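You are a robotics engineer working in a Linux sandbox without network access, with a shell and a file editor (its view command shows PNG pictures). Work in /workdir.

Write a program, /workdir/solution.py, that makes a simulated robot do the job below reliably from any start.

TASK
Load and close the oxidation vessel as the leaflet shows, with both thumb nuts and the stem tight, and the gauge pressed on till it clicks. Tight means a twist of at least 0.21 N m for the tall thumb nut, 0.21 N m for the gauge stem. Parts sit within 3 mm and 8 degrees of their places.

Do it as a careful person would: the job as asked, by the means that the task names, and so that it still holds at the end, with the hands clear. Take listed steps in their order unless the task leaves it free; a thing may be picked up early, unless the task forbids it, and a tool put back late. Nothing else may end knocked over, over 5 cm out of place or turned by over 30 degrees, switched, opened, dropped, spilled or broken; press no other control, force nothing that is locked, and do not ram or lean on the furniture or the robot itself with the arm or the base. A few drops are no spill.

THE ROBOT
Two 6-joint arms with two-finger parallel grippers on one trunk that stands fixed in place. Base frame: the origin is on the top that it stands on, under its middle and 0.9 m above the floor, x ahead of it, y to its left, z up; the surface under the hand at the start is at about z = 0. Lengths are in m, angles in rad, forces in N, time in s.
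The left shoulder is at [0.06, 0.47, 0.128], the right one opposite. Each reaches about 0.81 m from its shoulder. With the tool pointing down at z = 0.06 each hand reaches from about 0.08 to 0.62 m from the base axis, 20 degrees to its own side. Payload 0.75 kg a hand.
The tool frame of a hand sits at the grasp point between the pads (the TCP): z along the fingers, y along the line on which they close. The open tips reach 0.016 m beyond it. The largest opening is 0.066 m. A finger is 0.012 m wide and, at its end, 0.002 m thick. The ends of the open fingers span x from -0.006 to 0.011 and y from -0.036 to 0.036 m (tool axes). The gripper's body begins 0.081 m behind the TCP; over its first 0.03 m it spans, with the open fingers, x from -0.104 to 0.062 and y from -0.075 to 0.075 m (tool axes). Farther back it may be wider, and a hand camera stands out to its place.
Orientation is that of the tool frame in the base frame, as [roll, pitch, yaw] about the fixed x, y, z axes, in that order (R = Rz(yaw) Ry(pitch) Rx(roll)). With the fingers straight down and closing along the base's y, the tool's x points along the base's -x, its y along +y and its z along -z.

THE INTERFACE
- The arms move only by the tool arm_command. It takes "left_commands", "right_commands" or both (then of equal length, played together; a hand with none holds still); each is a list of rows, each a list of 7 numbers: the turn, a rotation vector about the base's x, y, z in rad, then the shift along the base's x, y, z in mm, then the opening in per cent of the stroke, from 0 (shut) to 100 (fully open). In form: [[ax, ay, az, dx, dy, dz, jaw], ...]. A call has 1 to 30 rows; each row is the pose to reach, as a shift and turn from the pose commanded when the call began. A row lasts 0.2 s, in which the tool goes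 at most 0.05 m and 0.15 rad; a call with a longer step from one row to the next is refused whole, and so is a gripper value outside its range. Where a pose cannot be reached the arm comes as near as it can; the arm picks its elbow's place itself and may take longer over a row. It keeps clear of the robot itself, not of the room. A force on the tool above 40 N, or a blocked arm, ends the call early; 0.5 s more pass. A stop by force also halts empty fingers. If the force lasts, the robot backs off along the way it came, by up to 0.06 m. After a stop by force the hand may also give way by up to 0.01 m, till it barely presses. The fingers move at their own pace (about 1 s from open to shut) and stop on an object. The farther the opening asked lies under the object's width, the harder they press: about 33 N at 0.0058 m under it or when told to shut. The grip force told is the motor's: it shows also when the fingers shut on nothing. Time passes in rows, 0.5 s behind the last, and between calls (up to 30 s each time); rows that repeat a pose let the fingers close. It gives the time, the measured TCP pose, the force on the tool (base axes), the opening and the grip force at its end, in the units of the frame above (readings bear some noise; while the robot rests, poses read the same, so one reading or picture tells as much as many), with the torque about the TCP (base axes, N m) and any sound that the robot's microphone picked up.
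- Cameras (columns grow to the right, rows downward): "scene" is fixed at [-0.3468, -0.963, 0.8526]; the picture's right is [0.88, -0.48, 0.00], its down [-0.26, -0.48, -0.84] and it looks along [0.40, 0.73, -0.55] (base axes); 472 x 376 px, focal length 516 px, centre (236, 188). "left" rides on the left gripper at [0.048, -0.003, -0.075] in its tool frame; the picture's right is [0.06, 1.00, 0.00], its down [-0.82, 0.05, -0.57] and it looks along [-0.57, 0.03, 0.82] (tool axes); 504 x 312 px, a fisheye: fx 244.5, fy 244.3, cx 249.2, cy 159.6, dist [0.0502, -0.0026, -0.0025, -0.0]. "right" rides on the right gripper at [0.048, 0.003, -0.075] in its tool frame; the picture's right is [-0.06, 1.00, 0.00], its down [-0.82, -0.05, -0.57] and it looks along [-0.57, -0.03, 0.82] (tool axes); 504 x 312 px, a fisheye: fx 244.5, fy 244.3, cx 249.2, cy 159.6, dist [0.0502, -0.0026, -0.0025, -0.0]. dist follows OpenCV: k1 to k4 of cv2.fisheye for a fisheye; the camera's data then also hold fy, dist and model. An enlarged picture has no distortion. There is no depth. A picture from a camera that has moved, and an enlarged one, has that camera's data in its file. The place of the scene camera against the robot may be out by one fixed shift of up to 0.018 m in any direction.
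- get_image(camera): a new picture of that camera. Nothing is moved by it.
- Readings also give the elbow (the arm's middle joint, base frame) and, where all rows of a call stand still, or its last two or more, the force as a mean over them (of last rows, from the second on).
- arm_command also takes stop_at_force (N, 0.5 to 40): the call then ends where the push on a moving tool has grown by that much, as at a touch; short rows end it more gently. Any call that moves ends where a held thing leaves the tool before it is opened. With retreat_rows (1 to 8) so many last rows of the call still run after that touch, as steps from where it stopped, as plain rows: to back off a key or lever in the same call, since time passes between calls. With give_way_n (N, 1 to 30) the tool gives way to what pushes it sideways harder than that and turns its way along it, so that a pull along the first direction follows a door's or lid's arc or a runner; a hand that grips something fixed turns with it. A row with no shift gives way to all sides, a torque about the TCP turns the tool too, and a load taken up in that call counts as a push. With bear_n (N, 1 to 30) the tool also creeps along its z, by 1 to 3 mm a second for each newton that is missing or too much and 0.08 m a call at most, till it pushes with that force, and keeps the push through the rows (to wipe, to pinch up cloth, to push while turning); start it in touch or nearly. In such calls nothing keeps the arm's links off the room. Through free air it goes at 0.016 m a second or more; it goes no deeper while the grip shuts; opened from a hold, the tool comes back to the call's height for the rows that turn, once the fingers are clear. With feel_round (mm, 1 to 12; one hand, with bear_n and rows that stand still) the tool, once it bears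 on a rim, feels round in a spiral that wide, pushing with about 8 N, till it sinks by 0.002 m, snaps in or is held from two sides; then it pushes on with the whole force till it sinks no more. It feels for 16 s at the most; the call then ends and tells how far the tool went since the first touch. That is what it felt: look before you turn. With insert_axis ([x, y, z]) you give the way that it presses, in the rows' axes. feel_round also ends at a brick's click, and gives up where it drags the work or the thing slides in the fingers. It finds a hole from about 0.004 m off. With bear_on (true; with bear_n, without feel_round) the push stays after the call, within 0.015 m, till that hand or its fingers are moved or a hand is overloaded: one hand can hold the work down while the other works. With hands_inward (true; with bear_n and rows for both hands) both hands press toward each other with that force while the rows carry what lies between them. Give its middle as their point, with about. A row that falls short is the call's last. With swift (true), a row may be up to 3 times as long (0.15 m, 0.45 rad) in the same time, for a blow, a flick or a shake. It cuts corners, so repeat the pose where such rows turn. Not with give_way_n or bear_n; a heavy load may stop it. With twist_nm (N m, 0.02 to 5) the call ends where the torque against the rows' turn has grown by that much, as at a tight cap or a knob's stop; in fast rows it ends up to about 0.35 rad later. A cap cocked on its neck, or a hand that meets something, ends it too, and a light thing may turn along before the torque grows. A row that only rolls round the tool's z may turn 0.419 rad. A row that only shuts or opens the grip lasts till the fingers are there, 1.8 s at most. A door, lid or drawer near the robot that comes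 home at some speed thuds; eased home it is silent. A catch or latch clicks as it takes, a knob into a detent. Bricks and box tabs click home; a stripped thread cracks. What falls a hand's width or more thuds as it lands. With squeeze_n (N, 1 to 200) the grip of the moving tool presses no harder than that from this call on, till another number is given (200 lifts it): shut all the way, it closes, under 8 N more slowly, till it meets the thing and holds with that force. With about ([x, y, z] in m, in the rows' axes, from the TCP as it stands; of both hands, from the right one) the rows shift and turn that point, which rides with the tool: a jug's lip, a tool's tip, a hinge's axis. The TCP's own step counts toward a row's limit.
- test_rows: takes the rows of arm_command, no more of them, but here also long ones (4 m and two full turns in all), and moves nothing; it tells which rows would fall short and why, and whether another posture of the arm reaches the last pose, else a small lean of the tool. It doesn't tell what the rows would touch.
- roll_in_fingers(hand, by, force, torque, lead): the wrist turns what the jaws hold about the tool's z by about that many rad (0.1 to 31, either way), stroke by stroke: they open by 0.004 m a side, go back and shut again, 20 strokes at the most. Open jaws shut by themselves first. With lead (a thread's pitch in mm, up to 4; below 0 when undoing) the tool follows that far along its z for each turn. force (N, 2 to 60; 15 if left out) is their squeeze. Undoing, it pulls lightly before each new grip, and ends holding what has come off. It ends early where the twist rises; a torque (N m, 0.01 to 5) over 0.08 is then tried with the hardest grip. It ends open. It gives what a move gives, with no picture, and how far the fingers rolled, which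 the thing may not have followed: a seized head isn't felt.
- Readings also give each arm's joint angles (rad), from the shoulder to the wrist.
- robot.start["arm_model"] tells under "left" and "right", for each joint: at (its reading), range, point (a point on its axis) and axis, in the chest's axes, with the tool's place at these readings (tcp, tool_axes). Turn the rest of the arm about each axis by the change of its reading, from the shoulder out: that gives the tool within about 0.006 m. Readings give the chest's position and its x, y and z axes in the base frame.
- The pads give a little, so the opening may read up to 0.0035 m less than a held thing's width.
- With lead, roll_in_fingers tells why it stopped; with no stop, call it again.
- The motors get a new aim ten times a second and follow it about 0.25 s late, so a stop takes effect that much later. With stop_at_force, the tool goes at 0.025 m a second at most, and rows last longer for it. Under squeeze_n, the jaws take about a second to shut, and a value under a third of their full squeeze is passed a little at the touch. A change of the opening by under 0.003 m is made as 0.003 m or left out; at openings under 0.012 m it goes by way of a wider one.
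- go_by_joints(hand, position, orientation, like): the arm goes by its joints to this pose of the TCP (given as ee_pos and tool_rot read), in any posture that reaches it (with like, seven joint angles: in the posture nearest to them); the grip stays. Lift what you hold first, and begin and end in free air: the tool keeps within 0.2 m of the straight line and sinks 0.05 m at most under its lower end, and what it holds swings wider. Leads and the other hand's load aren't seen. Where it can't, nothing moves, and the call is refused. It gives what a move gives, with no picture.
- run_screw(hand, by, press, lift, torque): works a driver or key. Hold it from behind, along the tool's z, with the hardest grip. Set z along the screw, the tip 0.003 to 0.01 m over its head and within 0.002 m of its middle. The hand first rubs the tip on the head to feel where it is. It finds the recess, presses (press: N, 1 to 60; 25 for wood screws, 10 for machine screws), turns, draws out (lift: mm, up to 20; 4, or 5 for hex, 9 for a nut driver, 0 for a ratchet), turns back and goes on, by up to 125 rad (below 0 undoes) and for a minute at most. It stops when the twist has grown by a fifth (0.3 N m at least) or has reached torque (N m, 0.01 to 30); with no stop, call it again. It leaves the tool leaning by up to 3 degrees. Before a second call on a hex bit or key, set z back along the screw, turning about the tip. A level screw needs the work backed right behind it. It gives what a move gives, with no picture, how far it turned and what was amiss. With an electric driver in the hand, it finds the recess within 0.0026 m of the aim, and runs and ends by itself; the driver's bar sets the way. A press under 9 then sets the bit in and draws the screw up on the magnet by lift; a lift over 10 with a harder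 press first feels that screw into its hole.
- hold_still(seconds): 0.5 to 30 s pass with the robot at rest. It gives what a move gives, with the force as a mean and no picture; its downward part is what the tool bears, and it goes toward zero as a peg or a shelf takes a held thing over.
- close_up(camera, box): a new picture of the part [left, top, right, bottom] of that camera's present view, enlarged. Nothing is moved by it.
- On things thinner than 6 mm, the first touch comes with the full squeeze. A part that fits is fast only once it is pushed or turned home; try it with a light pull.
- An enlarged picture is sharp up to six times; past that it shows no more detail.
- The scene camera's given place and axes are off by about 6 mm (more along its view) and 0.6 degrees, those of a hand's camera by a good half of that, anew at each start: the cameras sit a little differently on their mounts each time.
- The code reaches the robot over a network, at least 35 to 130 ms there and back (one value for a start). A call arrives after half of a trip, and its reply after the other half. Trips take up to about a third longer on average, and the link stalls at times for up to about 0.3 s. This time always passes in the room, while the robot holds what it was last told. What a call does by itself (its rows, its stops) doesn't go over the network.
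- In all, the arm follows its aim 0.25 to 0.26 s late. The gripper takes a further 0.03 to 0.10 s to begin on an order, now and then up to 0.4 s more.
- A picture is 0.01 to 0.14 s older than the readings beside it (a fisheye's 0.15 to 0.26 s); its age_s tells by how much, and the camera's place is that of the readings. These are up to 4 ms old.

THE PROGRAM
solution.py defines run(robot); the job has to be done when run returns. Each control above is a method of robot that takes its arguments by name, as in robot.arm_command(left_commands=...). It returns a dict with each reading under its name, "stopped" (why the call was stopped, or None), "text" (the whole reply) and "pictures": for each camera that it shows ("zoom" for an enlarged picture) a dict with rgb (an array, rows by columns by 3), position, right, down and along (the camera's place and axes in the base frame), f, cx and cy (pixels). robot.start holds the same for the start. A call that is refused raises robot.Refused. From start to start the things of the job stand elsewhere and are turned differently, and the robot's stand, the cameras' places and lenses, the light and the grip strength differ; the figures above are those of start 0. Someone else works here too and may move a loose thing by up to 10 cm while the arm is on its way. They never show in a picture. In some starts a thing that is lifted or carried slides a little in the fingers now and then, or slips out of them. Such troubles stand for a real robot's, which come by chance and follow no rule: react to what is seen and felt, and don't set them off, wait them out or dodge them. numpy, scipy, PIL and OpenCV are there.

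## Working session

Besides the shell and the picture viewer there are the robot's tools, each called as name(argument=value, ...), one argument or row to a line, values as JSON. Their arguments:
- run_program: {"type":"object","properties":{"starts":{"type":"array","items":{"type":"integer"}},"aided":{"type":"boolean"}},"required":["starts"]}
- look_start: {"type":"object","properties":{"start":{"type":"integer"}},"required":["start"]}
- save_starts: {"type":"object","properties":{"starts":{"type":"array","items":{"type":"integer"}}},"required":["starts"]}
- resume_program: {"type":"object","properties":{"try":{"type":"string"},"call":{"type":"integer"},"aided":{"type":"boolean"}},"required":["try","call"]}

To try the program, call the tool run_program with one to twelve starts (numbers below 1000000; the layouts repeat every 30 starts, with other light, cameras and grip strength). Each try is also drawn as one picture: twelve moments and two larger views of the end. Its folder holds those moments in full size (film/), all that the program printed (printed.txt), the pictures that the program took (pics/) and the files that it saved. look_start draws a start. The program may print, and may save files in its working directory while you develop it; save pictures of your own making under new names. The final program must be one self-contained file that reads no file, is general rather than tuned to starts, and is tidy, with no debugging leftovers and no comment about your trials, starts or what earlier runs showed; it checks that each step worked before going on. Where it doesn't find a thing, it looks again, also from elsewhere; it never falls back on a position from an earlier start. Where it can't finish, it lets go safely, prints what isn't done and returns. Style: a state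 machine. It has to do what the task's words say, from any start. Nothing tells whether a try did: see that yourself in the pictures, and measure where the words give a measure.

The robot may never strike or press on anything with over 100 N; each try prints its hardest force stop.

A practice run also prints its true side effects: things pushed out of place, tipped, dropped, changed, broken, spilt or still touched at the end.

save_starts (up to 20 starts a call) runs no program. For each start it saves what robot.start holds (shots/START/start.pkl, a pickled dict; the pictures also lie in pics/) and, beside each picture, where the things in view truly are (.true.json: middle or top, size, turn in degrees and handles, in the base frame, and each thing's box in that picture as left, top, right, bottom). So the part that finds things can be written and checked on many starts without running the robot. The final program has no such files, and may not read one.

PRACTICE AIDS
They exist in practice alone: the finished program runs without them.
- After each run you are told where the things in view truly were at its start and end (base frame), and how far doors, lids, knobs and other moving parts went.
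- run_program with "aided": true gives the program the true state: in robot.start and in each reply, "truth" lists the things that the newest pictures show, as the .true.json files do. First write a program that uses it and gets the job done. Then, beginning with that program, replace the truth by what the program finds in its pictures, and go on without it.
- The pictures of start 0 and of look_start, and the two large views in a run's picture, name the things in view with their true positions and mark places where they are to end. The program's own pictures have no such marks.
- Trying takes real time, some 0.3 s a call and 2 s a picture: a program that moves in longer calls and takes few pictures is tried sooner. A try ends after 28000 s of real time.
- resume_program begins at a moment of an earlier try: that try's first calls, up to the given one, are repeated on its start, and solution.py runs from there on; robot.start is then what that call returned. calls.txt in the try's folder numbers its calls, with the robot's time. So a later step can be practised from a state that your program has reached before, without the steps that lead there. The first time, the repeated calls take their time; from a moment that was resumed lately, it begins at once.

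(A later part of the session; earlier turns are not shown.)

run_program(
  starts=[127,138,140,144,146,147,148,149,150,151,152,153],
  aided=true,
)

```text
start 127: the program ran to its end; ended at 1461 s after 752 calls; force stops 0; side effects: none; picture: runs/048_start127/film.png
truly, at the start (base frame, m): glass liner middle [0.54, 0.223, 0.042], turned -28.0 degrees; copper coil middle [0.346, 0.366, 0.037], turned 0.0 degrees; white liner cover middle [0.367, 0.28, 0.009], turned -92.0 degrees; hold-down spring middle [0.339, 0.194, 0.008], turned 78.0 degrees; black seal ring middle [0.191, 0.32, 0.018], turned -71.0 degrees; steel vessel head middle [0.336, -0.196, 0.025], turned 101.0 degrees; steel washer middle [0.213, 0.254, 0.017], turned -71.0 degrees; steel washer middle [0.23, 0.207, 0.017], turned -71.0 degrees; copper gasket middle [0.136, -0.121, 0.017], turned -113.0 degrees; tall thumb nut middle [0.356, -0.042, 0.012], turned -143.0 degrees; tall thumb nut middle [0.229, 0.085, 0.014], turned 153.0 degrees; gauge stem middle [0.415, 0.091, 0.012], turned -91.0 degrees; pressure gauge middle [0.066, -0.222, 0.02], turned 68.0 degrees; rib board middle [0.21, 0.264, 0.008], turned -71.0 degrees; peg board middle [0.141, -0.11, 0.011], turned -113.0 degrees; leaflet middle [0.664, -0.066, 0.133], turned -92.0 degrees
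truly, at the end (base frame, m): glass liner middle [0.34, 0.07, 0.062], turned -24.0 degrees; copper coil middle [0.34, 0.07, 0.061], turned 99.0 degrees; white liner cover middle [0.34, 0.07, 0.11], turned -5.0 degrees; hold-down spring middle [0.34, 0.07, 0.118], turned 83.0 degrees; black seal ring middle [0.34, 0.069, 0.09], turned 93.0 degrees; steel vessel head middle [0.34, 0.07, 0.117], turned 90.0 degrees; steel washer middle [0.339, 0.132, 0.101], turned -162.0 degrees; steel washer middle [0.339, 0.008, 0.101], turned -30.0 degrees; copper gasket middle [0.34, 0.069, 0.133], turned 161.0 degrees; tall thumb nut middle [0.34, 0.008, 0.122], turned -123.0 degrees; tall thumb nut middle [0.34, 0.132, 0.122], turned 162.0 degrees; gauge stem middle [0.34, 0.07, 0.164], turned 85.0 degrees; pressure gauge middle [0.34, 0.07, 0.203], turned -8.0 degrees; steel ball pot middle [0.357, -0.552, 0.016], turned -78.0 degrees; black ball cup middle [0.25, -0.55, 0.006], turned -90.0 degrees; bronze thrust disc middle [0.25, -0.65, 0.005], turned -90.0 degrees
check: the ring is not home
set_down: the left arm was stopped: stopped in row 10 (left hand): the held thing left the tool; the commanded pose is now the measured one
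The vessel is loaded and closed.

start 138: the program ran to its end; ended at 1383 s after 739 calls; force stops 0; side effects: none; picture: runs/048_start138/film.png
truly, at the start (base frame, m): glass liner middle [0.323, 0.198, 0.042], turned 58.0 degrees; copper coil middle [0.374, 0.352, 0.037], turned -168.0 degrees; white liner cover middle [0.398, 0.161, 0.009], turned -2.0 degrees; hold-down spring middle [0.186, 0.163, 0.008], turned -103.0 degrees; black seal ring middle [0.22, 0.446, 0.018], turned -101.0 degrees; steel vessel head middle [0.353, -0.063, 0.025], turned -39.0 degrees; steel washer middle [0.207, 0.377, 0.017], turned -101.0 degrees; steel washer middle [0.198, 0.328, 0.017], turned -101.0 degrees; copper gasket middle [0.205, -0.054, 0.017], turned -86.0 degrees; tall thumb nut middle [0.293, -0.107, 0.012], turned -149.0 degrees; tall thumb nut middle [0.392, 0.051, 0.012], turned -11.0 degrees; gauge stem middle [0.086, 0.059, 0.012], turned 117.0 degrees; pressure gauge middle [0.154, -0.246, 0.02], turned 84.0 degrees; peg board middle [0.204, -0.042, 0.011], turned -86.0 degrees; rib board middle [0.209, 0.387, 0.008], turned -101.0 degrees; leaflet middle [0.6, 0.039, 0.133], turned -83.0 degrees
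truly, at the end (base frame, m): glass liner middle [0.289, 0.121, 0.062], turned 59.0 degrees; copper coil middle [0.289, 0.121, 0.061], turned -73.0 degrees; white liner cover middle [0.289, 0.12, 0.11], turned 0.0 degrees; hold-down spring middle [0.288, 0.121, 0.118], turned -108.0 degrees; black seal ring middle [0.29, 0.121, 0.09], turned -99.0 degrees; steel vessel head middle [0.289, 0.12, 0.117], turned -90.0 degrees; steel washer middle [0.289, 0.182, 0.101], turned -160.0 degrees; steel washer middle [0.289, 0.059, 0.101], turned -26.0 degrees; copper gasket middle [0.289, 0.12, 0.133], turned -56.0 degrees; tall thumb nut middle [0.29, 0.058, 0.122], turned 168.0 degrees; tall thumb nut middle [0.29, 0.182, 0.122], turned 166.0 degrees; gauge stem middle [0.289, 0.12, 0.164], turned -39.0 degrees; pressure gauge middle [0.289, 0.12, 0.204], turned 8.0 degrees; steel ball pot middle [0.307, -0.502, 0.016], turned -78.0 degrees; black ball cup middle [0.2, -0.5, 0.006], turned -90.0 degrees; rib board middle [0.209, 0.387, 0.008], turned -100.0 degrees
check: the ring is not home
reach: the nut is not where it was
The vessel is loaded and closed.

start 140: the program ran to its end; ended at 1373 s after 717 calls; force stops 0; side effects: none; picture: runs/048_start140/film.png
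truly, at the start (base frame, m): glass liner middle [0.253, 0.3, 0.042], turned 155.0 degrees; copper coil middle [0.426, -0.019, 0.037], turned 133.0 degrees; white liner cover middle [0.514, 0.078, 0.009], turned -141.0 degrees; black seal ring middle [0.22, 0.215, 0.018], turned -90.0 degrees; steel vessel head middle [0.423, -0.342, 0.025], turned 93.0 degrees; steel washer middle [0.221, 0.145, 0.017], turned -90.0 degrees; steel washer middle [0.221, 0.095, 0.017], turned -90.0 degrees; copper gasket middle [0.259, -0.308, 0.017], turned -89.0 degrees; tall thumb nut middle [0.246, -0.082, 0.012], turned -68.0 degrees; tall thumb nut middle [0.16, -0.327, 0.014], turned 169.0 degrees; gauge stem middle [0.342, -0.18, 0.012], turned -73.0 degrees; pressure gauge middle [0.157, -0.231, 0.02], turned -25.0 degrees; leaflet middle [0.59, -0.218, 0.133], turned -87.0 degrees; rib board middle [0.22, 0.155, 0.008], turned -90.0 degrees; peg board middle [0.259, -0.296, 0.011], turned -89.0 degrees
truly, at the end (base frame, m): glass liner middle [0.341, -0.029, 0.062], turned -116.0 degrees; copper coil middle [0.34, -0.03, 0.061], turned 131.0 degrees; black seal ring middle [0.341, -0.029, 0.09], turned 116.0 degrees; steel vessel head middle [0.341, -0.03, 0.117], turned 90.0 degrees; steel washer middle [0.339, 0.032, 0.101], turned -166.0 degrees; steel washer middle [0.34, -0.092, 0.101], turned 0.0 degrees; tall thumb nut middle [0.34, 0.032, 0.122], turned 15.0 degrees; tall thumb nut middle [0.34, -0.092, 0.122], turned -108.0 degrees; gauge stem middle [0.341, -0.03, 0.164], turned -142.0 degrees; pressure gauge middle [0.341, -0.03, 0.203], turned -149.0 degrees; steel ball pot middle [0.357, -0.652, 0.016], turned -78.0 degrees; peg board middle [0.259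, -0.296, 0.011], turned -89.0 degrees; black ball cup middle [0.25, -0.65, 0.006], turned -90.0 degrees; computer mouse middle [0.08, 0.628, 0.019], turned -95.0 degrees; bronze thrust disc middle [0.25, -0.75, 0.005], turned -90.0 degrees
check: the ring is not home
lift: the head is not in the hand
carry: the right arm was stopped: stopped in row 4 (right hand): the held thing left the tool; the commanded pose is now the measured one
The vessel is loaded and closed.

start 144: the program ran to its end; ended at 1438 s after 737 calls; force stops 0; side effects: none; picture: runs/048_start144/film.png
truly, at the start (base frame, m): glass liner middle [0.498, 0.248, 0.042], turned 18.0 degrees; copper coil middle [0.211, 0.311, 0.037], turned -9.0 degrees; white liner cover middle [0.48, 0.032, 0.009], turned 29.0 degrees; hold-down spring middle [0.258, 0.015, 0.008], turned 6.0 degrees; black seal ring middle [0.163, 0.171, 0.018], turned -111.0 degrees; steel vessel head middle [0.146, -0.273, 0.025], turned 89.0 degrees; steel washer middle [0.138, 0.105, 0.017], turned -111.0 degrees; steel washer middle [0.121, 0.058, 0.017], turned -111.0 degrees; copper gasket middle [0.245, -0.262, 0.017], turned -90.0 degrees; tall thumb nut middle [0.341, -0.256, 0.012], turned 29.0 degrees; tall thumb nut middle [0.343, -0.384, 0.014], turned -48.0 degrees; gauge stem middle [0.42, -0.145, 0.012], turned 111.0 degrees; pressure gauge middle [0.44, -0.053, 0.02], turned 153.0 degrees; peg board middle [0.245, -0.25, 0.011], turned -90.0 degrees; rib board middle [0.142, 0.114, 0.008], turned -111.0 degrees; leaflet middle [0.661, -0.174, 0.133], turned -93.0 degrees
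truly, at the end (base frame, m): glass liner middle [0.34, -0.03, 0.062], turned 76.0 degrees; copper coil middle [0.34, -0.031, 0.061], turned 88.0 degrees; white liner cover middle [0.34, -0.03, 0.11], turned 15.0 degrees; hold-down spring middle [0.34, -0.03, 0.118], turned 1.0 degrees; black seal ring middle [0.34, -0.03, 0.09], turned 177.0 degrees; steel vessel head middle [0.34, -0.031, 0.117], turned -90.0 degrees; steel washer middle [0.34, 0.032, 0.101], turned -156.0 degrees; steel washer middle [0.34, -0.093, 0.101], turned -19.0 degrees; copper gasket middle [0.34, -0.032, 0.133], turned 105.0 degrees; tall thumb nut middle [0.34, 0.032, 0.122], turned 168.0 degrees; tall thumb nut middle [0.34, -0.092, 0.122], turned -159.0 degrees; gauge stem middle [0.34, -0.031, 0.164], turned -142.0 degrees; pressure gauge middle [0.34, -0.031, 0.203], turned 92.0 degrees; steel ball pot middle [0.357, -0.652, 0.016], turned -78.0 degrees; black ball cup middle [0.25, -0.65, 0.006], turned -90.0 degrees; peg board middle [0.245, -0.25, 0.011], turned -90.0 degrees
check: the ring is not home
insert: the washer does not go in
The vessel is loaded and closed.

start 146: the program ran to its end; ended at 1399 s after 727 calls; force stops 0; side effects: none; picture: runs/048_start146/film.png
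truly, at the start (base frame, m): glass liner middle [0.233, -0.098, 0.042], turned -42.0 degrees; copper coil middle [0.346, 0.078, 0.037], turned -101.0 degrees; white liner cover middle [0.338, -0.001, 0.009], turned -154.0 degrees; hold-down spring middle [0.298, 0.219, 0.008], turned 157.0 degrees; black seal ring middle [0.174, 0.199, 0.018], turned -99.0 degrees; steel vessel head middle [-0.002, -0.22, 0.025], turned -89.0 degrees; steel washer middle [0.164, 0.13, 0.017], turned -99.0 degrees; steel washer middle [0.156, 0.081, 0.017], turned -99.0 degrees; copper gasket middle [0.115, -0.197, 0.017], turned -110.0 degrees; tall thumb nut middle [0.166, -0.062, 0.012], turned 79.0 degrees; tall thumb nut middle [0.148, -0.351, 0.014], turned -72.0 degrees; gauge stem middle [0.293, -0.274, 0.012], turned -7.0 degrees; pressure gauge middle [0.283, -0.197, 0.02], turned -170.0 degrees; leaflet middle [0.544, -0.156, 0.133], turned -101.0 degrees; rib board middle [0.165, 0.14, 0.008], turned -99.0 degrees; peg board middle [0.119, -0.186, 0.011], turned -110.0 degrees
truly, at the end (base frame, m): glass liner middle [0.24, 0.019, 0.062], turned 68.0 degrees; copper coil middle [0.239, 0.019, 0.061], turned -102.0 degrees; white liner cover middle [0.239, 0.02, 0.11], turned -154.0 degrees; hold-down spring middle [0.239, 0.019, 0.118], turned 158.0 degrees; black seal ring middle [0.239, 0.018, 0.09], turned 79.0 degrees; steel vessel head middle [0.24, 0.019, 0.117], turned -90.0 degrees; steel washer middle [0.24, 0.082, 0.101], turned -8.0 degrees; steel washer middle [0.239, -0.042, 0.101], turned 171.0 degrees; tall thumb nut middle [0.24, 0.082, 0.122], turned 25.0 degrees; tall thumb nut middle [0.24, -0.042, 0.122], turned -38.0 degrees; gauge stem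 middle [0.24, 0.019, 0.164], turned -95.0 degrees; pressure gauge middle [0.24, 0.02, 0.204], turned 130.0 degrees; steel ball pot middle [0.257, -0.602, 0.016], turned -78.0 degrees; black ball cup middle [0.15, -0.6, 0.006], turned -90.0 degrees; leaflet middle [0.499, -0.75, 0.133], turned -90.0 degrees; bronze thrust disc middle [0.15, -0.7, 0.005], turned -90.0 degrees
check: the ring is not home
The vessel is loaded and closed.

start 147: the program ran to its end; ended at 1544 s after 805 calls; force stops 0; side effects: none; picture: runs/048_start147/film.png
truly, at the start (base frame, m): glass liner middle [0.383, -0.01, 0.042], turned 116.0 degrees; copper coil middle [0.312, 0.354, 0.037], turned -85.0 degrees; white liner cover middle [0.369, 0.28, 0.009], turned 111.0 degrees; hold-down spring middle [0.08, 0.298, 0.008], turned -52.0 degrees; black seal ring middle [0.235, 0.264, 0.018], turned -105.0 degrees; steel vessel head middle [0.439, -0.293, 0.025], turned -55.0 degrees; steel washer middle [0.218, 0.196, 0.017], turned -105.0 degrees; steel washer middle [0.205, 0.148, 0.017], turned -105.0 degrees; copper gasket middle [0.13, -0.078, 0.017], turned -74.0 degrees; tall thumb nut middle [0.41, 0.147, 0.012], turned 77.0 degrees; tall thumb nut middle [0.321, 0.164, 0.014], turned -24.0 degrees; gauge stem middle [0.246, 0.058, 0.012], turned 174.0 degrees; pressure gauge middle [0.117, -0.197, 0.02], turned 178.0 degrees; peg board middle [0.127, -0.067, 0.011], turned -74.0 degrees; rib board middle [0.22, 0.206, 0.008], turned -105.0 degrees; leaflet middle [0.65, 0.081, 0.133], turned -70.0 degrees
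truly, at the end (base frame, m): glass liner middle [0.34, 0.07, 0.062], turned 116.0 degrees; copper coil middle [0.341, 0.07, 0.061], turned 3.0 degrees; white liner cover middle [0.34, 0.07, 0.11], turned -160.0 degrees; hold-down spring middle [0.34, 0.069, 0.118], turned 81.0 degrees; black seal ring middle [0.341, 0.07, 0.09], turned 90.0 degrees; steel vessel head middle [0.341, 0.07, 0.117], turned -90.0 degrees; steel washer middle [0.34, 0.132, 0.101], turned 165.0 degrees; steel washer middle [0.34, 0.008, 0.101], turned -7.0 degrees; copper gasket middle [0.341, 0.071, 0.133], turned -45.0 degrees; tall thumb nut middle [0.34, 0.008, 0.122], turned 91.0 degrees; tall thumb nut middle [0.34, 0.132, 0.122], turned -137.0 degrees; gauge stem middle [0.341, 0.07, 0.164], turned -98.0 degrees; pressure gauge middle [0.341, 0.07, 0.203], turned -123.0 degrees; steel ball pot middle [0.357, -0.552, 0.016], turned -78.0 degrees; black ball cup middle [0.25, -0.55, 0.006], turned -90.0 degrees; bronze thrust disc middle [0.25, -0.65, 0.005], turned -90.0 degrees
reach: the head is not where it was
insert: the gasket does not go in
insert: the gauge does not go in
insert: the gauge does not go in
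The vessel is loaded and closed.

start 148: the program ran to its end; ended at 630 s after 327 calls; force stops 1, the hardest at 47 N; side effects: none; picture: runs/048_start148/film.png
truly, at the start (base frame, m): glass liner middle [0.426, 0.132, 0.042], turned -109.0 degrees; copper coil middle [0.333, -0.091, 0.037], turned 143.0 degrees; white liner cover middle [0.053, 0.12, 0.009], turned -60.0 degrees; hold-down spring middle [0.308, 0.293, 0.008], turned -175.0 degrees; black seal ring middle [0.268, 0.22, 0.018], turned -113.0 degrees; steel vessel head middle [0.295, -0.23, 0.025], turned 97.0 degrees; steel washer middle [0.241, 0.155, 0.017], turned -113.0 degrees; steel washer middle [0.221, 0.109, 0.017], turned -113.0 degrees; copper gasket middle [0.132, -0.097, 0.017], turned -75.0 degrees; tall thumb nut middle [0.412, -0.134, 0.012], turned 25.0 degrees; tall thumb nut middle [0.128, -0.176, 0.02], turned 67.0 degrees; gauge stem middle [0.397, 0.208, 0.012], turned -42.0 degrees; pressure gauge middle [0.103, -0.302, 0.02], turned 12.0 degrees; rib board middle [0.244, 0.164, 0.008], turned -113.0 degrees; peg board middle [0.129, -0.086, 0.011], turned -75.0 degrees; leaflet middle [0.613, -0.049, 0.133], turned -79.0 degrees
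truly, at the end (base frame, m): glass liner middle [0.29, 0.02, 0.062], turned -18.0 degrees; copper coil middle [0.29, 0.021, 0.061], turned 146.0 degrees; white liner cover middle [0.291, 0.019, 0.11], turned 95.0 degrees; hold-down spring middle [0.29, 0.019, 0.118], turned 176.0 degrees; black seal ring middle [0.292, 0.018, 0.104], turned 87.0 degrees; steel vessel head middle [0.295, -0.23, 0.025], turned 97.0 degrees; steel washer middle [0.241, 0.155, 0.017], turned -113.0 degrees; steel washer middle [0.221, 0.109, 0.017], turned -113.0 degrees; copper gasket middle [0.132, -0.097, 0.017], turned -75.0 degrees; tall thumb nut middle [0.412, -0.134, 0.012], turned 25.0 degrees; tall thumb nut middle [0.128, -0.176, 0.02], turned 67.0 degrees; gauge stem middle [0.397, 0.208, 0.012], turned -42.0 degrees; pressure gauge middle [0.103, -0.302, 0.02], turned 12.0 degrees; steel ball pot middle [0.307, -0.602, 0.016], turned -78.0 degrees; black ball cup middle [0.2, -0.6, 0.006], turned -90.0 degrees; bronze thrust disc middle [0.2, -0.7, 0.005], turned -90.0 degrees
check: the ring is not home
reach: the fingers do not get round the ring
check: the ring is not home
check: the ring is not home
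check: the ring is not home
check: the ring is not home
reach: the fingers do not get round the ring
reach: the fingers do not get round the ring
check: the ring is not home
check: the ring is not home
Not done: ring, head, washer, washer, nut, nut, gasket, stem, gauge

start 149: the program ran to its end; ended at 1614 s after 876 calls; force stops 0; side effects: none; picture: runs/048_start149/film.png
truly, at the start (base frame, m): glass liner middle [0.506, 0.263, 0.042], turned 75.0 degrees; copper coil middle [0.021, 0.152, 0.037], turned 11.0 degrees; white liner cover middle [0.418, 0.075, 0.009], turned 113.0 degrees; hold-down spring middle [0.356, 0.354, 0.008], turned 138.0 degrees; black seal ring middle [0.184, 0.203, 0.018], turned -113.0 degrees; steel vessel head middle [0.363, -0.243, 0.025], turned -125.0 degrees; steel washer middle [0.158, 0.138, 0.017], turned -113.0 degrees; steel washer middle [0.138, 0.092, 0.017], turned -113.0 degrees; copper gasket middle [0.245, -0.143, 0.017], turned -92.0 degrees; tall thumb nut middle [0.432, 0.212, 0.012], turned 37.0 degrees; tall thumb nut middle [0.344, 0.16, 0.014], turned -18.0 degrees; gauge stem middle [0.378, -0.073, 0.012], turned 171.0 degrees; pressure gauge middle [0.158, -0.256, 0.02], turned 56.0 degrees; peg board middle [0.245, -0.131, 0.011], turned -92.0 degrees; rib board middle [0.161, 0.147, 0.008], turned -113.0 degrees; leaflet middle [0.626, -0.049, 0.133], turned -74.0 degrees
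truly, at the end (base frame, m): glass liner middle [0.339, 0.07, 0.062], turned 93.0 degrees; white liner cover middle [0.339, 0.07, 0.11], turned 112.0 degrees; hold-down spring middle [0.338, 0.069, 0.118], turned 129.0 degrees; black seal ring middle [0.34, 0.071, 0.09], turned 104.0 degrees; steel vessel head middle [0.34, 0.07, 0.117], turned -91.0 degrees; steel washer middle [0.341, 0.132, 0.101], turned 154.0 degrees; steel washer middle [0.34, 0.008, 0.101], turned 138.0 degrees; copper gasket middle [0.34, 0.07, 0.133], turned -3.0 degrees; tall thumb nut middle [0.34, 0.132, 0.122], turned -159.0 degrees; tall thumb nut middle [0.34, 0.008, 0.122], turned -133.0 degrees; gauge stem middle [0.34, 0.069, 0.164], turned -41.0 degrees; pressure gauge middle [0.34, 0.069, 0.203], turned 0.0 degrees; steel ball pot middle [0.357, -0.552, 0.016], turned -78.0 degrees; black ball cup middle [0.25, -0.55, 0.006], turned -90.0 degrees; bronze thrust disc middle [0.25, -0.65, 0.005], turned -90.0 degrees
reach: the liner is not where it was
carry: the left arm was stopped: stopped in row 1 (left hand): the held thing left the tool; the commanded pose is now the measured one
insert: the washer does not go in
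screw: the nut is not in the hand
check: the nut is not on its seat
insert: the gasket does not go in
insert: the gauge does not go in
The vessel is loaded and closed.

start 150: the program ran to its end; ended at 1484 s after 772 calls; force stops 0; side effects: none; picture: runs/048_start150/film.png
truly, at the start (base frame, m): glass liner middle [0.368, -0.113, 0.042], turned 10.0 degrees; copper coil middle [0.3, 0.113, 0.037], turned -103.0 degrees; white liner cover middle [0.444, 0.242, 0.009], turned -85.0 degrees; hold-down spring middle [0.163, 0.303, 0.008], turned -74.0 degrees; black seal ring middle [0.081, 0.216, 0.018], turned -89.0 degrees; steel vessel head middle [0.276, -0.347, 0.025], turned 48.0 degrees; steel washer middle [0.082, 0.146, 0.017], turned -89.0 degrees; steel washer middle [0.083, 0.096, 0.017], turned -89.0 degrees; copper gasket middle [0.108, -0.165, 0.017], turned -82.0 degrees; tall thumb nut middle [0.08, -0.042, 0.016], turned 87.0 degrees; tall thumb nut middle [0.328, -0.041, 0.012], turned -37.0 degrees; gauge stem middle [0.327, -0.196, 0.012], turned -126.0 degrees; pressure gauge middle [0.215, -0.136, 0.02], turned 123.0 degrees; leaflet middle [0.55, -0.172, 0.133], turned -99.0 degrees; peg board middle [0.106, -0.153, 0.011], turned -82.0 degrees; rib board middle [0.082, 0.156, 0.008], turned -89.0 degrees
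truly, at the end (base frame, m): glass liner middle [0.24, -0.031, 0.062], turned 11.0 degrees; copper coil middle [0.24, -0.031, 0.061], turned -135.0 degrees; white liner cover middle [0.24, -0.031, 0.11], turned -25.0 degrees; hold-down spring middle [0.239, -0.03, 0.118], turned -43.0 degrees; steel vessel head middle [0.241, -0.03, 0.117], turned -90.0 degrees; steel washer middle [0.24, -0.092, 0.101], turned 159.0 degrees; tall thumb nut middle [0.24, -0.092, 0.122], turned -164.0 degrees; tall thumb nut middle [0.24, 0.032, 0.122], turned 99.0 degrees; gauge stem middle [0.241, -0.03, 0.164], turned -160.0 degrees; pressure gauge middle [0.241, -0.03, 0.203], turned 125.0 degrees; steel ball pot middle [0.257, -0.652, 0.016], turned -78.0 degrees; black ball cup middle [0.15, -0.65, 0.006], turned -90.0 degrees
reach: the head is not where it was
The vessel is loaded and closed.

start 151: the program ran to its end; ended at 1564 s after 802 calls; force stops 0; side effects: none; picture: runs/048_start151/film.png
truly, at the start (base frame, m): glass liner middle [0.298, -0.161, 0.042], turned 103.0 degrees; copper coil middle [0.305, 0.191, 0.037], turned -3.0 degrees; white liner cover middle [0.315, 0.086, 0.009], turned 5.0 degrees; hold-down spring middle [0.377, 0.072, 0.008], turned -152.0 degrees; black seal ring middle [0.147, 0.203, 0.018], turned -85.0 degrees; steel vessel head middle [0.272, -0.281, 0.025], turned 10.0 degrees; steel washer middle [0.153, 0.133, 0.017], turned -85.0 degrees; steel washer middle [0.158, 0.083, 0.017], turned -85.0 degrees; copper gasket middle [0.091, -0.261, 0.017], turned -80.0 degrees; tall thumb nut middle [0.11, -0.075, 0.012], turned 42.0 degrees; tall thumb nut middle [0.047, -0.217, 0.017], turned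 -103.0 degrees; gauge stem middle [0.386, 0.001, 0.012], turned 81.0 degrees; pressure gauge middle [0.139, -0.16, 0.02], turned 156.0 degrees; leaflet middle [0.551, -0.076, 0.133], turned -81.0 degrees; rib board middle [0.153, 0.143, 0.008], turned -85.0 degrees; peg board middle [0.089, -0.249, 0.011], turned -80.0 degrees
truly, at the end (base frame, m): glass liner middle [0.24, -0.031, 0.062], turned 105.0 degrees; copper coil middle [0.239, -0.031, 0.061], turned -64.0 degrees; white liner cover middle [0.24, -0.03, 0.11], turned -115.0 degrees; hold-down spring middle [0.24, -0.03, 0.118], turned 81.0 degrees; black seal ring middle [0.24, -0.031, 0.09], turned 95.0 degrees; steel vessel head middle [0.24, -0.031, 0.117], turned -90.0 degrees; steel washer middle [0.24, 0.032, 0.101], turned -175.0 degrees; steel washer middle [0.241, -0.092, 0.101], turned 170.0 degrees; copper gasket middle [0.241, -0.031, 0.133], turned -79.0 degrees; tall thumb nut middle [0.24, 0.032, 0.122], turned 83.0 degrees; tall thumb nut middle [0.24, -0.092, 0.122], turned -80.0 degrees; gauge stem middle [0.24, -0.031, 0.164], turned -6.0 degrees; pressure gauge middle [0.24, -0.031, 0.203], turned -97.0 degrees; steel ball pot middle [0.257, -0.652, 0.016], turned -78.0 degrees; black ball cup middle [0.15, -0.65, 0.006], turned -90.0 degrees; peg board middle [0.089, -0.249, 0.011], turned -80.0 degrees
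reach: the liner is not where it was
lift: the coil is not in the hand
check: the ring is not home
reach: the fingers do not get round the nut
lift: the stem is not in the hand
The vessel is loaded and closed.

start 152: the program ran to its end; ended at 1149 s after 555 calls; force stops 0; side effects: none; picture: runs/048_start152/film.png
truly, at the start (base frame, m): glass liner middle [0.412, -0.048, 0.042], turned -168.0 degrees; copper coil middle [0.325, 0.097, 0.037], turned 89.0 degrees; white liner cover middle [0.127, 0.353, 0.009], turned -130.0 degrees; hold-down spring middle [0.124, 0.134, 0.008], turned -4.0 degrees; black seal ring middle [0.306, 0.313, 0.018], turned -84.0 degrees; steel vessel head middle [0.344, -0.184, 0.025], turned -117.0 degrees; steel washer middle [0.313, 0.243, 0.017], turned -84.0 degrees; steel washer middle [0.319, 0.193, 0.017], turned -84.0 degrees; copper gasket middle [0.215, -0.198, 0.017], turned -82.0 degrees; tall thumb nut middle [0.121, -0.168, 0.012], turned -29.0 degrees; tall thumb nut middle [0.236, -0.065, 0.012], turned 78.0 degrees; gauge stem middle [0.06, -0.101, 0.012], turned 139.0 degrees; pressure gauge middle [0.166, -0.354, 0.02], turned 93.0 degrees; peg board middle [0.213, -0.187, 0.011], turned -82.0 degrees; rib board middle [0.312, 0.253, 0.008], turned -84.0 degrees; leaflet middle [0.569, -0.133, 0.133], turned -87.0 degrees
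truly, at the end (base frame, m): glass liner middle [0.29, 0.02, 0.062], turned -154.0 degrees; copper coil middle [0.29, 0.019, 0.061], turned -41.0 degrees; white liner cover middle [0.443, 0.048, 0.009], turned -136.0 degrees; hold-down spring middle [0.288, 0.018, 0.032], turned -130.0 degrees; black seal ring middle [0.291, 0.019, 0.09], turned 110.0 degrees; steel vessel head middle [0.344, -0.184, 0.025], turned -117.0 degrees; steel washer middle [0.313, 0.243, 0.017], turned -84.0 degrees; steel washer middle [0.319, 0.193, 0.017], turned -84.0 degrees; copper gasket middle [0.215, -0.198, 0.017], turned -82.0 degrees; tall thumb nut middle [0.121, -0.168, 0.012], turned -29.0 degrees; tall thumb nut middle [0.236, -0.065, 0.012], turned 78.0 degrees; gauge stem middle [0.06, -0.101, 0.012], turned 139.0 degrees; pressure gauge middle [0.166, -0.354, 0.02], turned 93.0 degrees; steel ball pot middle [0.307, -0.602, 0.016], turned -78.0 degrees; black ball cup middle [0.2, -0.6, 0.006], turned -90.0 degrees; rib board middle [0.312, 0.253, 0.008], turned -84.0 degrees
reach: the liner is not where it was
lift: the cover is not in the hand
check: the ring is not home
check: the ring is not home
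check: the ring is not home
check: the ring is not home
check: the ring is not home
check: the ring is not home
reach: the fingers do not get round the ring
check: the ring is not on its seat
plan: no arm can take the cover to its place
plan: no arm can take the cover to its place
plan: no arm can take the cover to its place
plan: no arm can take the cover to its place
plan: no arm can take the cover to its place
plan: no arm can take the cover to its place
plan: no arm can take the cover to its place
plan: no arm can take the cover to its place
plan: no arm can take the cover to its place
Not done: cover, spring, head, washer, washer, nut, nut, gasket, stem, gauge

start 153: the program ran to its end; ended at 1391 s after 722 calls; force stops 0; side effects: none; picture: runs/048_start153/film.png
truly, at the start (base frame, m): glass liner middle [0.413, 0.06, 0.042], turned 66.0 degrees; copper coil middle [0.4, 0.187, 0.037], turned -177.0 degrees; white liner cover middle [0.325, 0.331, 0.009], turned -154.0 degrees; hold-down spring middle [0.531, 0.032, 0.008], turned -159.0 degrees; black seal ring middle [0.17, 0.19, 0.018], turned -76.0 degrees; steel vessel head middle [0.417, -0.286, 0.025], turned 1.0 degrees; steel washer middle [0.188, 0.122, 0.017], turned -76.0 degrees; steel washer middle [0.2, 0.073, 0.017], turned -76.0 degrees; copper gasket middle [0.204, -0.163, 0.017], turned -122.0 degrees; tall thumb nut middle [0.428, -0.203, 0.012], turned 27.0 degrees; tall thumb nut middle [0.461, -0.094, 0.014], turned -47.0 degrees; gauge stem middle [0.361, -0.166, 0.012], turned -104.0 degrees; pressure gauge middle [0.098, -0.218, 0.02], turned 24.0 degrees; peg board middle [0.21, -0.153, 0.011], turned -122.0 degrees; rib board middle [0.185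, 0.131, 0.008], turned -76.0 degrees; leaflet middle [0.625, -0.235, 0.133], turned -93.0 degrees
truly, at the end (base frame, m): glass liner middle [0.34, -0.03, 0.062], turned 95.0 degrees; copper coil middle [0.341, -0.029, 0.061], turned -84.0 degrees; white liner cover middle [0.34, -0.029, 0.11], turned -81.0 degrees; hold-down spring middle [0.339, -0.03, 0.118], turned -160.0 degrees; black seal ring middle [0.341, -0.029, 0.09], turned 104.0 degrees; steel vessel head middle [0.341, -0.029, 0.117], turned 90.0 degrees; steel washer middle [0.34, 0.032, 0.101], turned 149.0 degrees; steel washer middle [0.34, -0.092, 0.101], turned 179.0 degrees; copper gasket middle [0.341, -0.029, 0.133], turned -78.0 degrees; tall thumb nut middle [0.34, -0.092, 0.122], turned -56.0 degrees; tall thumb nut middle [0.34, 0.032, 0.122], turned -167.0 degrees; gauge stem middle [0.341, -0.029, 0.164], turned 169.0 degrees; pressure gauge middle [0.341, -0.029, 0.203], turned -111.0 degrees; steel ball pot middle [0.357, -0.652, 0.016], turned -78.0 degrees; black ball cup middle [0.25, -0.65, 0.006], turned -90.0 degrees; bronze thrust disc middle [0.25, -0.75, 0.005], turned -90.0 degrees
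check: the ring is not home
insert: the washer does not go in
The vessel is loaded and closed.
```

```bash
cd /workdir; cat /tmp/m0.txt | grep -v "^   sim" | grep -v "^== [0-9]* The vessel"; n=$(grep -n "STATE insert ring" runs/048_start148/log.txt | head -1 | cut -d: -f1); sed -n "$n,\$p" runs/048_start148/log.txt | grep -v "approach\|f[0-9]*_\|STATE recover\|STATE plan\|STATE check\|STATE reach\|STATE press\|inspect spring\|TRUTH reach\|TROUBLE check" | cut -c1-190 | head -90
```

```text
== 0 plan: no arm can take the nut to its place
plan: no arm can take the nut to its place
plan: no arm can take the nut to its place
plan: no arm can take the nut to its place
plan: no arm can take the nut to its place
plan: no arm can take the nut to its place
plan: no arm can take the nut to its place
plan: no arm can take the nut to its place
plan: no arm can take the nut to its place
plan: no arm can take the nut to its place
Not done: nut, nut, gasket, stem, gauge
== 2 [way carry cover 0.005 ] The vessel is loaded and closed.
== 10 [way set_down nut 0.005 ] The vessel is loaded and closed.
== 11 [way carry gauge 0.005 ] The vessel is loaded and closed.
== 17 [way set_down stem 0.005 ] The vessel is loaded and closed.
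== 18 [way carry liner 0.005 ] The vessel is loaded and closed.
== 21 [way set_down stem 0.005 ] The vessel is loaded and closed.
== 22 [way set_down stem 0.005 ] The vessel is loaded and closed.
== 23 [way set_down head 0.005 ] The vessel is loaded and closed.
== 25 [way set_down stem 0.0 ] The vessel is loaded and closed.
[182 363] STATE insert ring left
[184 365] lowered [ 0.59 -1.54 23.78] wanted 22.2692 0.0395 [0.5, 0.4, 0.6]
[184 365] TRUTH insert ring [([0.291, 0.019, 0.114], 0, 0.111, 82.0)]
[184 365] STATE release ring left
[188 369] inspect ring 0.7371 True [-0.98 -0.36 14.15] 26.682
[188 369] PLAN 0.95 left (51, 3, 0) tilt 0 [-1.1   0.83  0.99 -0.02  1.36 -1.67] None
[194 384] grasp miss [ 0.36 -0.1  28.9 ] 0.0275
[196 386] grasp depth [-0.55 -0.07 21.47]
[197 388] STOP arm_command stopped in row 4 (left hand): the force on the tool passed its limit at 47 N (the readings are from after the stop); the commanded pose is now the measured one
[197 388] NOTE arm_command stopped in row 4 (left hand) the force on the tool passed its limit at 47 N (the readings are from after the stop); the commanded pose is now the measured one
[198 388] grasp depth [-0.27 -0.57 21.03]
[198 388] TROUBLE reach the fingers do not get round the ring [([0.291, 0.017, 0.104], 27, 0.083, 77.0)]
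[202 392] inspect ring 0.7271 True [-0.61 -1.15 12.01] 26.9405
[202 392] TRUTH check ring [([0.291, 0.017, 0.104], 27, 0.083, 77.0)]
[202 392] PLAN 0.94 left (51, 3, 0) tilt 0 [-1.11  0.83  0.99 -0.02  1.36  1.47] None
[208 407] grasp miss [-1.15 -0.24 27.29] 0.0275
[210 410] grasp depth [0.39 0.6  1.15]
[211 413] PRESS 5 [0.2, 0.5, 8.2] [279.37  16.01 105.85] [([0.293, 0.015, 0.105], 34, 0.081, 79.0)]
[215 417] inspect ring 0.2664 False [ 0.57  0.33 -1.09] 0.1745
[215 417] TRUTH check ring [([0.291, 0.017, 0.105], 34, 0.081, 81.0)]
[215 417] STATE revisit ring left
[217 420] inspect ring 0.7107 True [-1.96 -1.26 15.49] 34.1097
[217 420] PLAN 0.94 left (51, 3, 0) tilt 0 [-1.11  0.83  0.98 -0.02  1.36  1.48] None
[224 436] grasp miss [-0.12 -0.65 27.6 ] 0.0275
[226 438] grasp depth [0.4  1.57 2.68]
[228 440] grasp depth [0.58 0.89 0.34]
[229 443] PRESS 5 [1.1, -1.4, 8.0] [279.33  15.51 102.31] [([0.293, 0.012, 0.11], 48, 0.078, 77.0)]
[233 447] inspect ring 0.6565 True [-1.66 -1.18 15.52] 32.7548
[234 453] PLAN 0.64 right (51, 3, 0) tilt 0 [ 1.14  0.7   0.77  0.01  1.47 -2.58] None
[241 470] grasp miss [-0.11  1.11 24.96] 0.0275
[243 472] grasp depth [-0.96  0.97  1.02]
[244 476] PRESS 5 [2.2, 5.2, 7.4] [280.93  15.57 103.95] [([0.294, 0.013, 0.11], 47, 0.079, 78.0)]
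[248 479] inspect ring 0.5031 True [-1.78  1.97  9.96] 30.3753
[248 479] PLAN 0.60 right (51, 3, 0) tilt 0 [1.14 0.68 0.72 0.01 1.49 0.69] None
[256 499] grasp miss [-0.21 -0.33 23.96] 0.0275
[258 501] grasp depth [ 1.16 -0.19  4.82]
[260 503] grasp depth [ 1.22 -0.43  0.13]
[261 506] PRESS 5 [1.0, 2.0, 8.2] [285.8   18.1  107.63] [([0.294, 0.013, 0.11], 45, 0.08, 78.0)]
[265 510] inspect ring 0.6453 True [-1.02 -1.1  13.64] 29.7623
[266 517] PLAN 0.44 left (51, 3, 0) tilt 0 [-1.1   0.83  0.99 -0.02  1.36 -1.54] None
[271 527] grasp miss [-0.68  1.3  30.51] 0.0275
[273 530] grasp depth [-0.42  0.32 12.94]
[275 532] grasp depth [-0.48  0.72 13.33]
[275 532] TROUBLE reach the fingers do not get round the ring [([0.292, 0.016, 0.105], 32, 0.082, 83.0)]
[279 536] inspect ring 0.7113 True [-1.13 -1.21 14.3 ] 30.6594
[279 536] TRUTH check ring [([0.292, 0.016, 0.105], 32, 0.082, 83.0)]
[279 536] PLAN 0.47 left (51, 3, 0) tilt 0 [-1.11  0.83  0.98 -0.02  1.36  1.49] None
[286 553] grasp miss [ 0.58 -1.19 27.5 ] 0.0275
[288 555] grasp depth [ 1.46 -0.49 10.47]
[290 557] grasp depth [ 1.38 -0.72  9.79]
[290 557] TROUBLE reach the fingers do not get round the ring [([0.292, 0.016, 0.105], 32, 0.082, 83.0)]
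[294 561] inspect ring 0.6638 True [-1.68 -0.45 13.91] 30.6383
[294 561] TRUTH check ring [([0.292, 0.016, 0.105], 32, 0.082, 83.0)]
[295 568] PLAN 0.32 right (51, 3, 0) tilt 0 [ 1.15  0.7   0.77  0.01  1.47 -2.51] None
[302 584] grasp miss [ 2.03 -0.04 24.75] 0.0275
[304 588] grasp miss [-1.42  0.25 32.12] 0.0275
[306 590] grasp depth [-0.82  0.13  0.83]
[307 594] PRESS 5 [0.2, 0.0, 5.6] [281.53  15.28 104.01] [([0.296, 0.011, 0.112], 54, 0.078, 72.0)]
[311 597] inspect ring 0.6422 True [-0.87 -0.47 13.98] 28.8961
[311 597] PLAN 0.29 right (51, 3, 0) tilt 0 [1.14 0.67 0.72 0.01 1.49 0.56] None
[318 614] grasp miss [ 0.61 -0.17 30.7 ] 0.0275
[320 616] grasp depth [ 0.05 -0.53  0.61]
[321 620] PRESS 5 [1.3, 3.9, 4.9] [284.5  17.6 107.7] [([0.292, 0.017, 0.104], 30, 0.082, 85.0)]
[325 623] inspect ring 0.6577 True [-0.42 -1.09 12.26] 28.4187
[325 623] STATE give_up ring right
[325 623] STATE clear_hands ring right
[327 630] STATE report ring right
```

```bash
cd /workdir && n=$(grep -n "STATE insert ring" runs/048_start152/log.txt | head -1 | cut -d: -f1); sed -n "$n,\$p" runs/048_start152/log.txt | grep -v "approach\|f[0-9]*_\|STATE recover\|STATE plan\|STATE check\|STATE reach\|STATE press\|TRUTH reach\|TROUBLE check\|grasp miss" | cut -c1-170 | head -100
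```

```text
[214 415] STATE insert ring left
[216 416] lowered [ 0.8  -0.69 21.85] wanted 21.5 0.3931 [-0.3, 1.0, 1.5]
[216 416] TRUTH insert ring [([0.291, 0.02, 0.112], 1, 0.11, 87.0)]
[216 416] STATE release ring left
[220 421] inspect ring 0.5418 True [-0.16  0.08 13.69] 25.4508
[220 421] inspect spring 0.6117 True [-0.58 -0.74 -0.19] 0.3902
[220 421] PLAN 0.91 left (51, 3, 0) tilt 0 [-1.1   0.82  0.96  0.02  1.42 -1.33] None
[228 438] grasp depth [ 0.65 -0.98  3.78]
[230 440] grasp depth [ 0.75 -1.19  3.69]
[232 441] grasp depth [ 1.12 -1.    1.51]
[233 445] PRESS 5 [-0.2, 3.4, 8.1] [289.12  17.76 108.46] [([0.291, 0.016, 0.104], 30, 0.082, 88.0)]
[237 448] inspect ring 0.694 True [-0.89 -1.35 12.11] 28.5823
[237 448] inspect spring 0.6434 True [-0.54 -2.09 -1.64] 2.9266
[237 448] PLAN 0.91 left (51, 3, 0) tilt 0 [-1.12  0.82  0.96  0.02  1.42  1.52] None
[247 470] grasp depth [1.8  0.65 2.11]
[249 472] grasp depth [ 2.02  0.72 -0.25]
[250 476] PRESS 5 [0.4, 0.4, 6.9] [281.83  12.34 106.18] [([0.292, 0.017, 0.104], 30, 0.082, 85.0)]
[254 479] inspect ring 0.701 True [-0.82 -0.08 13.25] 28.3775
[254 479] inspect spring 0.6395 True [-0.34 -0.24 -1.24] 1.1158
[255 486] PLAN 0.65 right (51, 3, 0) tilt 0 [ 1.14  0.71  0.77  0.03  1.45 -2.52] None
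[264 504] grasp depth [0.25 0.15 2.21]
[266 506] grasp depth [-0.49  0.25  1.31]
[267 510] PRESS 5 [1.0, 2.1, 7.3] [284.4   13.33 102.69] [([0.292, 0.017, 0.104], 30, 0.082, 85.0)]
[271 513] inspect ring 0.682 True [-0.49 -0.14 13.48] 26.5517
[271 513] inspect spring 0.6384 True [-0.3  -0.51 -0.68] 1.2805
[271 513] PLAN 0.58 right (51, 3, 0) tilt 0 [1.13 0.68 0.72 0.03 1.47 0.64] None
[280 533] grasp depth [-0.01 -1.46  0.95]
[281 536] PRESS 5 [2.5, 4.7, 8.0] [287.44  17.81 107.62] [([0.292, 0.017, 0.103], 29, 0.082, 85.0)]
[285 540] inspect ring 0.6788 True [-0.49 -0.31 13.51] 28.259
[285 540] inspect spring 0.6046 True [-0.49 -0.32 -0.35] 0.7334
[286 546] PLAN 0.43 left (51, 3, 0) tilt 0 [-1.1   0.82  0.96  0.02  1.41 -1.68] None
[293 559] grasp depth [-0.65 -0.91  3.33]
[295 560] grasp depth [-1.14 -1.    1.46]
[296 564] PRESS 5 [0.3, 0.5, 11.1] [288.42  16.63 103.44] [([0.291, 0.018, 0.103], 28, 0.083, 86.0)]
[300 568] inspect ring 0.6741 True [-0.58  1.   14.77] 27.1252
[300 568] inspect spring 0.4788 True [-0.38  0.12  0.25] 0.051
[300 568] PLAN 0.46 left (51, 3, 0) tilt 0 [-1.11  0.82  0.96  0.02  1.42  1.46] None
[309 588] grasp depth [ 1.37 -0.9  12.18]
[311 590] grasp depth [ 1.87 -2.53 12.44]
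[311 590] TROUBLE reach the fingers do not get round the ring [([0.292, 0.015, 0.107], 36, 0.082, 85.0)]
[315 595] inspect ring 0.4857 True [-0.99  1.24 -7.74] 7.9945
[315 595] TRUTH check ring [([0.29, 0.017, 0.105], 31, 0.083, 87.0)]
[315 595] STATE revisit ring left
[317 598] inspect ring 0.6314 True [-0.47  0.1  14.07] 31.3029
[317 598] inspect spring 0.1899 False [-1.27 -0.82 -0.37] 0.2084
[317 598] inspect cover 0.6062 True [-0.03  0.01 -0.14] 0.1681
[317 598] TRUTH check ring [([0.29, 0.017, 0.105], 31, 0.083, 87.0)]
[318 606] PLAN 0.30 right (51, 3, 0) tilt 0 [ 1.14  0.69  0.74  0.03  1.46 -2.46] None
[328 631] NOTE arm_command heard thud
[336 646] grasp depth [-0.12 -1.45  0.3 ]
[337 649] PRESS 5 [-0.9, 1.1, 8.3] [281.69  17.92 102.64] [([0.375, 0.069, 0.002], 0, 0.0, -41.0)]
[341 652] inspect ring 0.3474 False [-3.95  1.45 -3.3 ] 0.6763
[341 652] TRUTH check ring [([0.375, 0.069, 0.002], 0, 0.0, -41.0)]
[341 652] STATE revisit ring right
[343 656] inspect ring 0.3457 False [ 2.71 -3.71  4.17] 31.6325
[343 656] STATE find spring right
[345 658]   candidates [np.float64(0.55), 0.0]
[345 658] located spring 0.55 [ 0.42 -0.07  0.01] 90.0
[345 658] TRUTH find spring [([0.425, -0.064, 0.011], 90, -0.005, -129.0)]
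[345 658] STATE examine spring right
[347 661] TRUTH examine spring [([0.425, -0.064, 0.011], 90, -0.005, -129.0)]
[347 661] PLAN 0.43 right (22.4, 11, 4) tilt -105 [ 0.92  0.6   0.9  -0.22  1.24  1.72] (array([135.48,  88.4 ,  10.08]), np.float64(90.0))
[356 688] grasp depth [0.52 0.58 0.26]
[356 688] STATE lift spring right
[357 691] closed 0.0221 7.1
[359 692] held 0.0221 [ 5.12 -0.13  6.02] [-0.46  2.02 -1.34]
[359 692] STATE set_down spring right
[362 701] setting [0.14 0.09 0.04] 0.9846
[363 703] set [0.14 0.09 0.01] 90.4922
[367 712] PLAN 0.30 left (22.4, 11, 4) tilt -45 [-0.95  1.12  2.07 -1.21  0.8  -0.87] None
[374 724] grasp depth [-0.45  0.06 -0.17]
[374 724] STATE lift spring left
[375 727] closed 0.0221 6.7
[377 728] held 0.0221 [ 3.19  0.13 10.75] [-0.33  0.38 -0.73]
[377 728] STATE carry spring left
[379 736] STATE align spring left
[380 736] miss [ 0.03  0.21 -6.8 ] [ 0.3  -1.51  0.  ]
[384 745] miss [ 0.79  0.05 -1.36] [-0.94  0.07  0.  ]
[386 748] miss [-0.19  0.35  1.08] [-0.37 -0.18 -0.  ]
[386 748] STATE insert spring left
[388 750] lowered [-0.8  -0.14 -2.36] wanted 0.0 0.2192 [-0.4, 0.1, 1.5]
[388 750] TRUTH insert spring [([0.288, 0.02, 0.115], 2, 0.106, -130.0)]
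[388 750] STATE release spring left
[392 754] inspect spring 0.3263 False [-2.01  0.3  -2.03] 0.047
[392 754] TRUTH check spring [([0.288, 0.018, 0.032], 0, 0.024, -130.0)]
[392 754] STATE revisit spring left
[394 759] inspect spring 0.5775 True [ 2.   -0.33  0.07] 0.3195
[394 759] TRUTH check spring [([0.288, 0.018, 0.032], 0, 0.024, -130.0)]
[394 759] STATE find ring left
[396 761]   candidates [np.float64(0.68), 0.0]
[396 761] located ring 0.68 [ 0.37  0.07 -0.  ] 0.0
[396 761] TRUTH find ring [([0.375, 0.069, 0.002], 0, 0.0, -41.0)]
[396 761] STATE examine ring left
[398 764] TRUTH examine ring [([0.375, 0.069, 0.002], 0, 0.0, -41.0)]
[398 764] PLAN 0.60 left (5.7, 2, 1.5) tilt 0 [-0.87  0.67  1.01  0.02  1.21 -2.45] None
[406 776] grasp depth [-0.6   0.68  1.22]
[407 777] STATE lift ring left
[408 778] closed 0.0056 10.2
[410 780] held 0.0056 [ 2.82 26.57 12.91] [-0.48 -0.07 -0.32]
[410 780] STATE carry ring left
```

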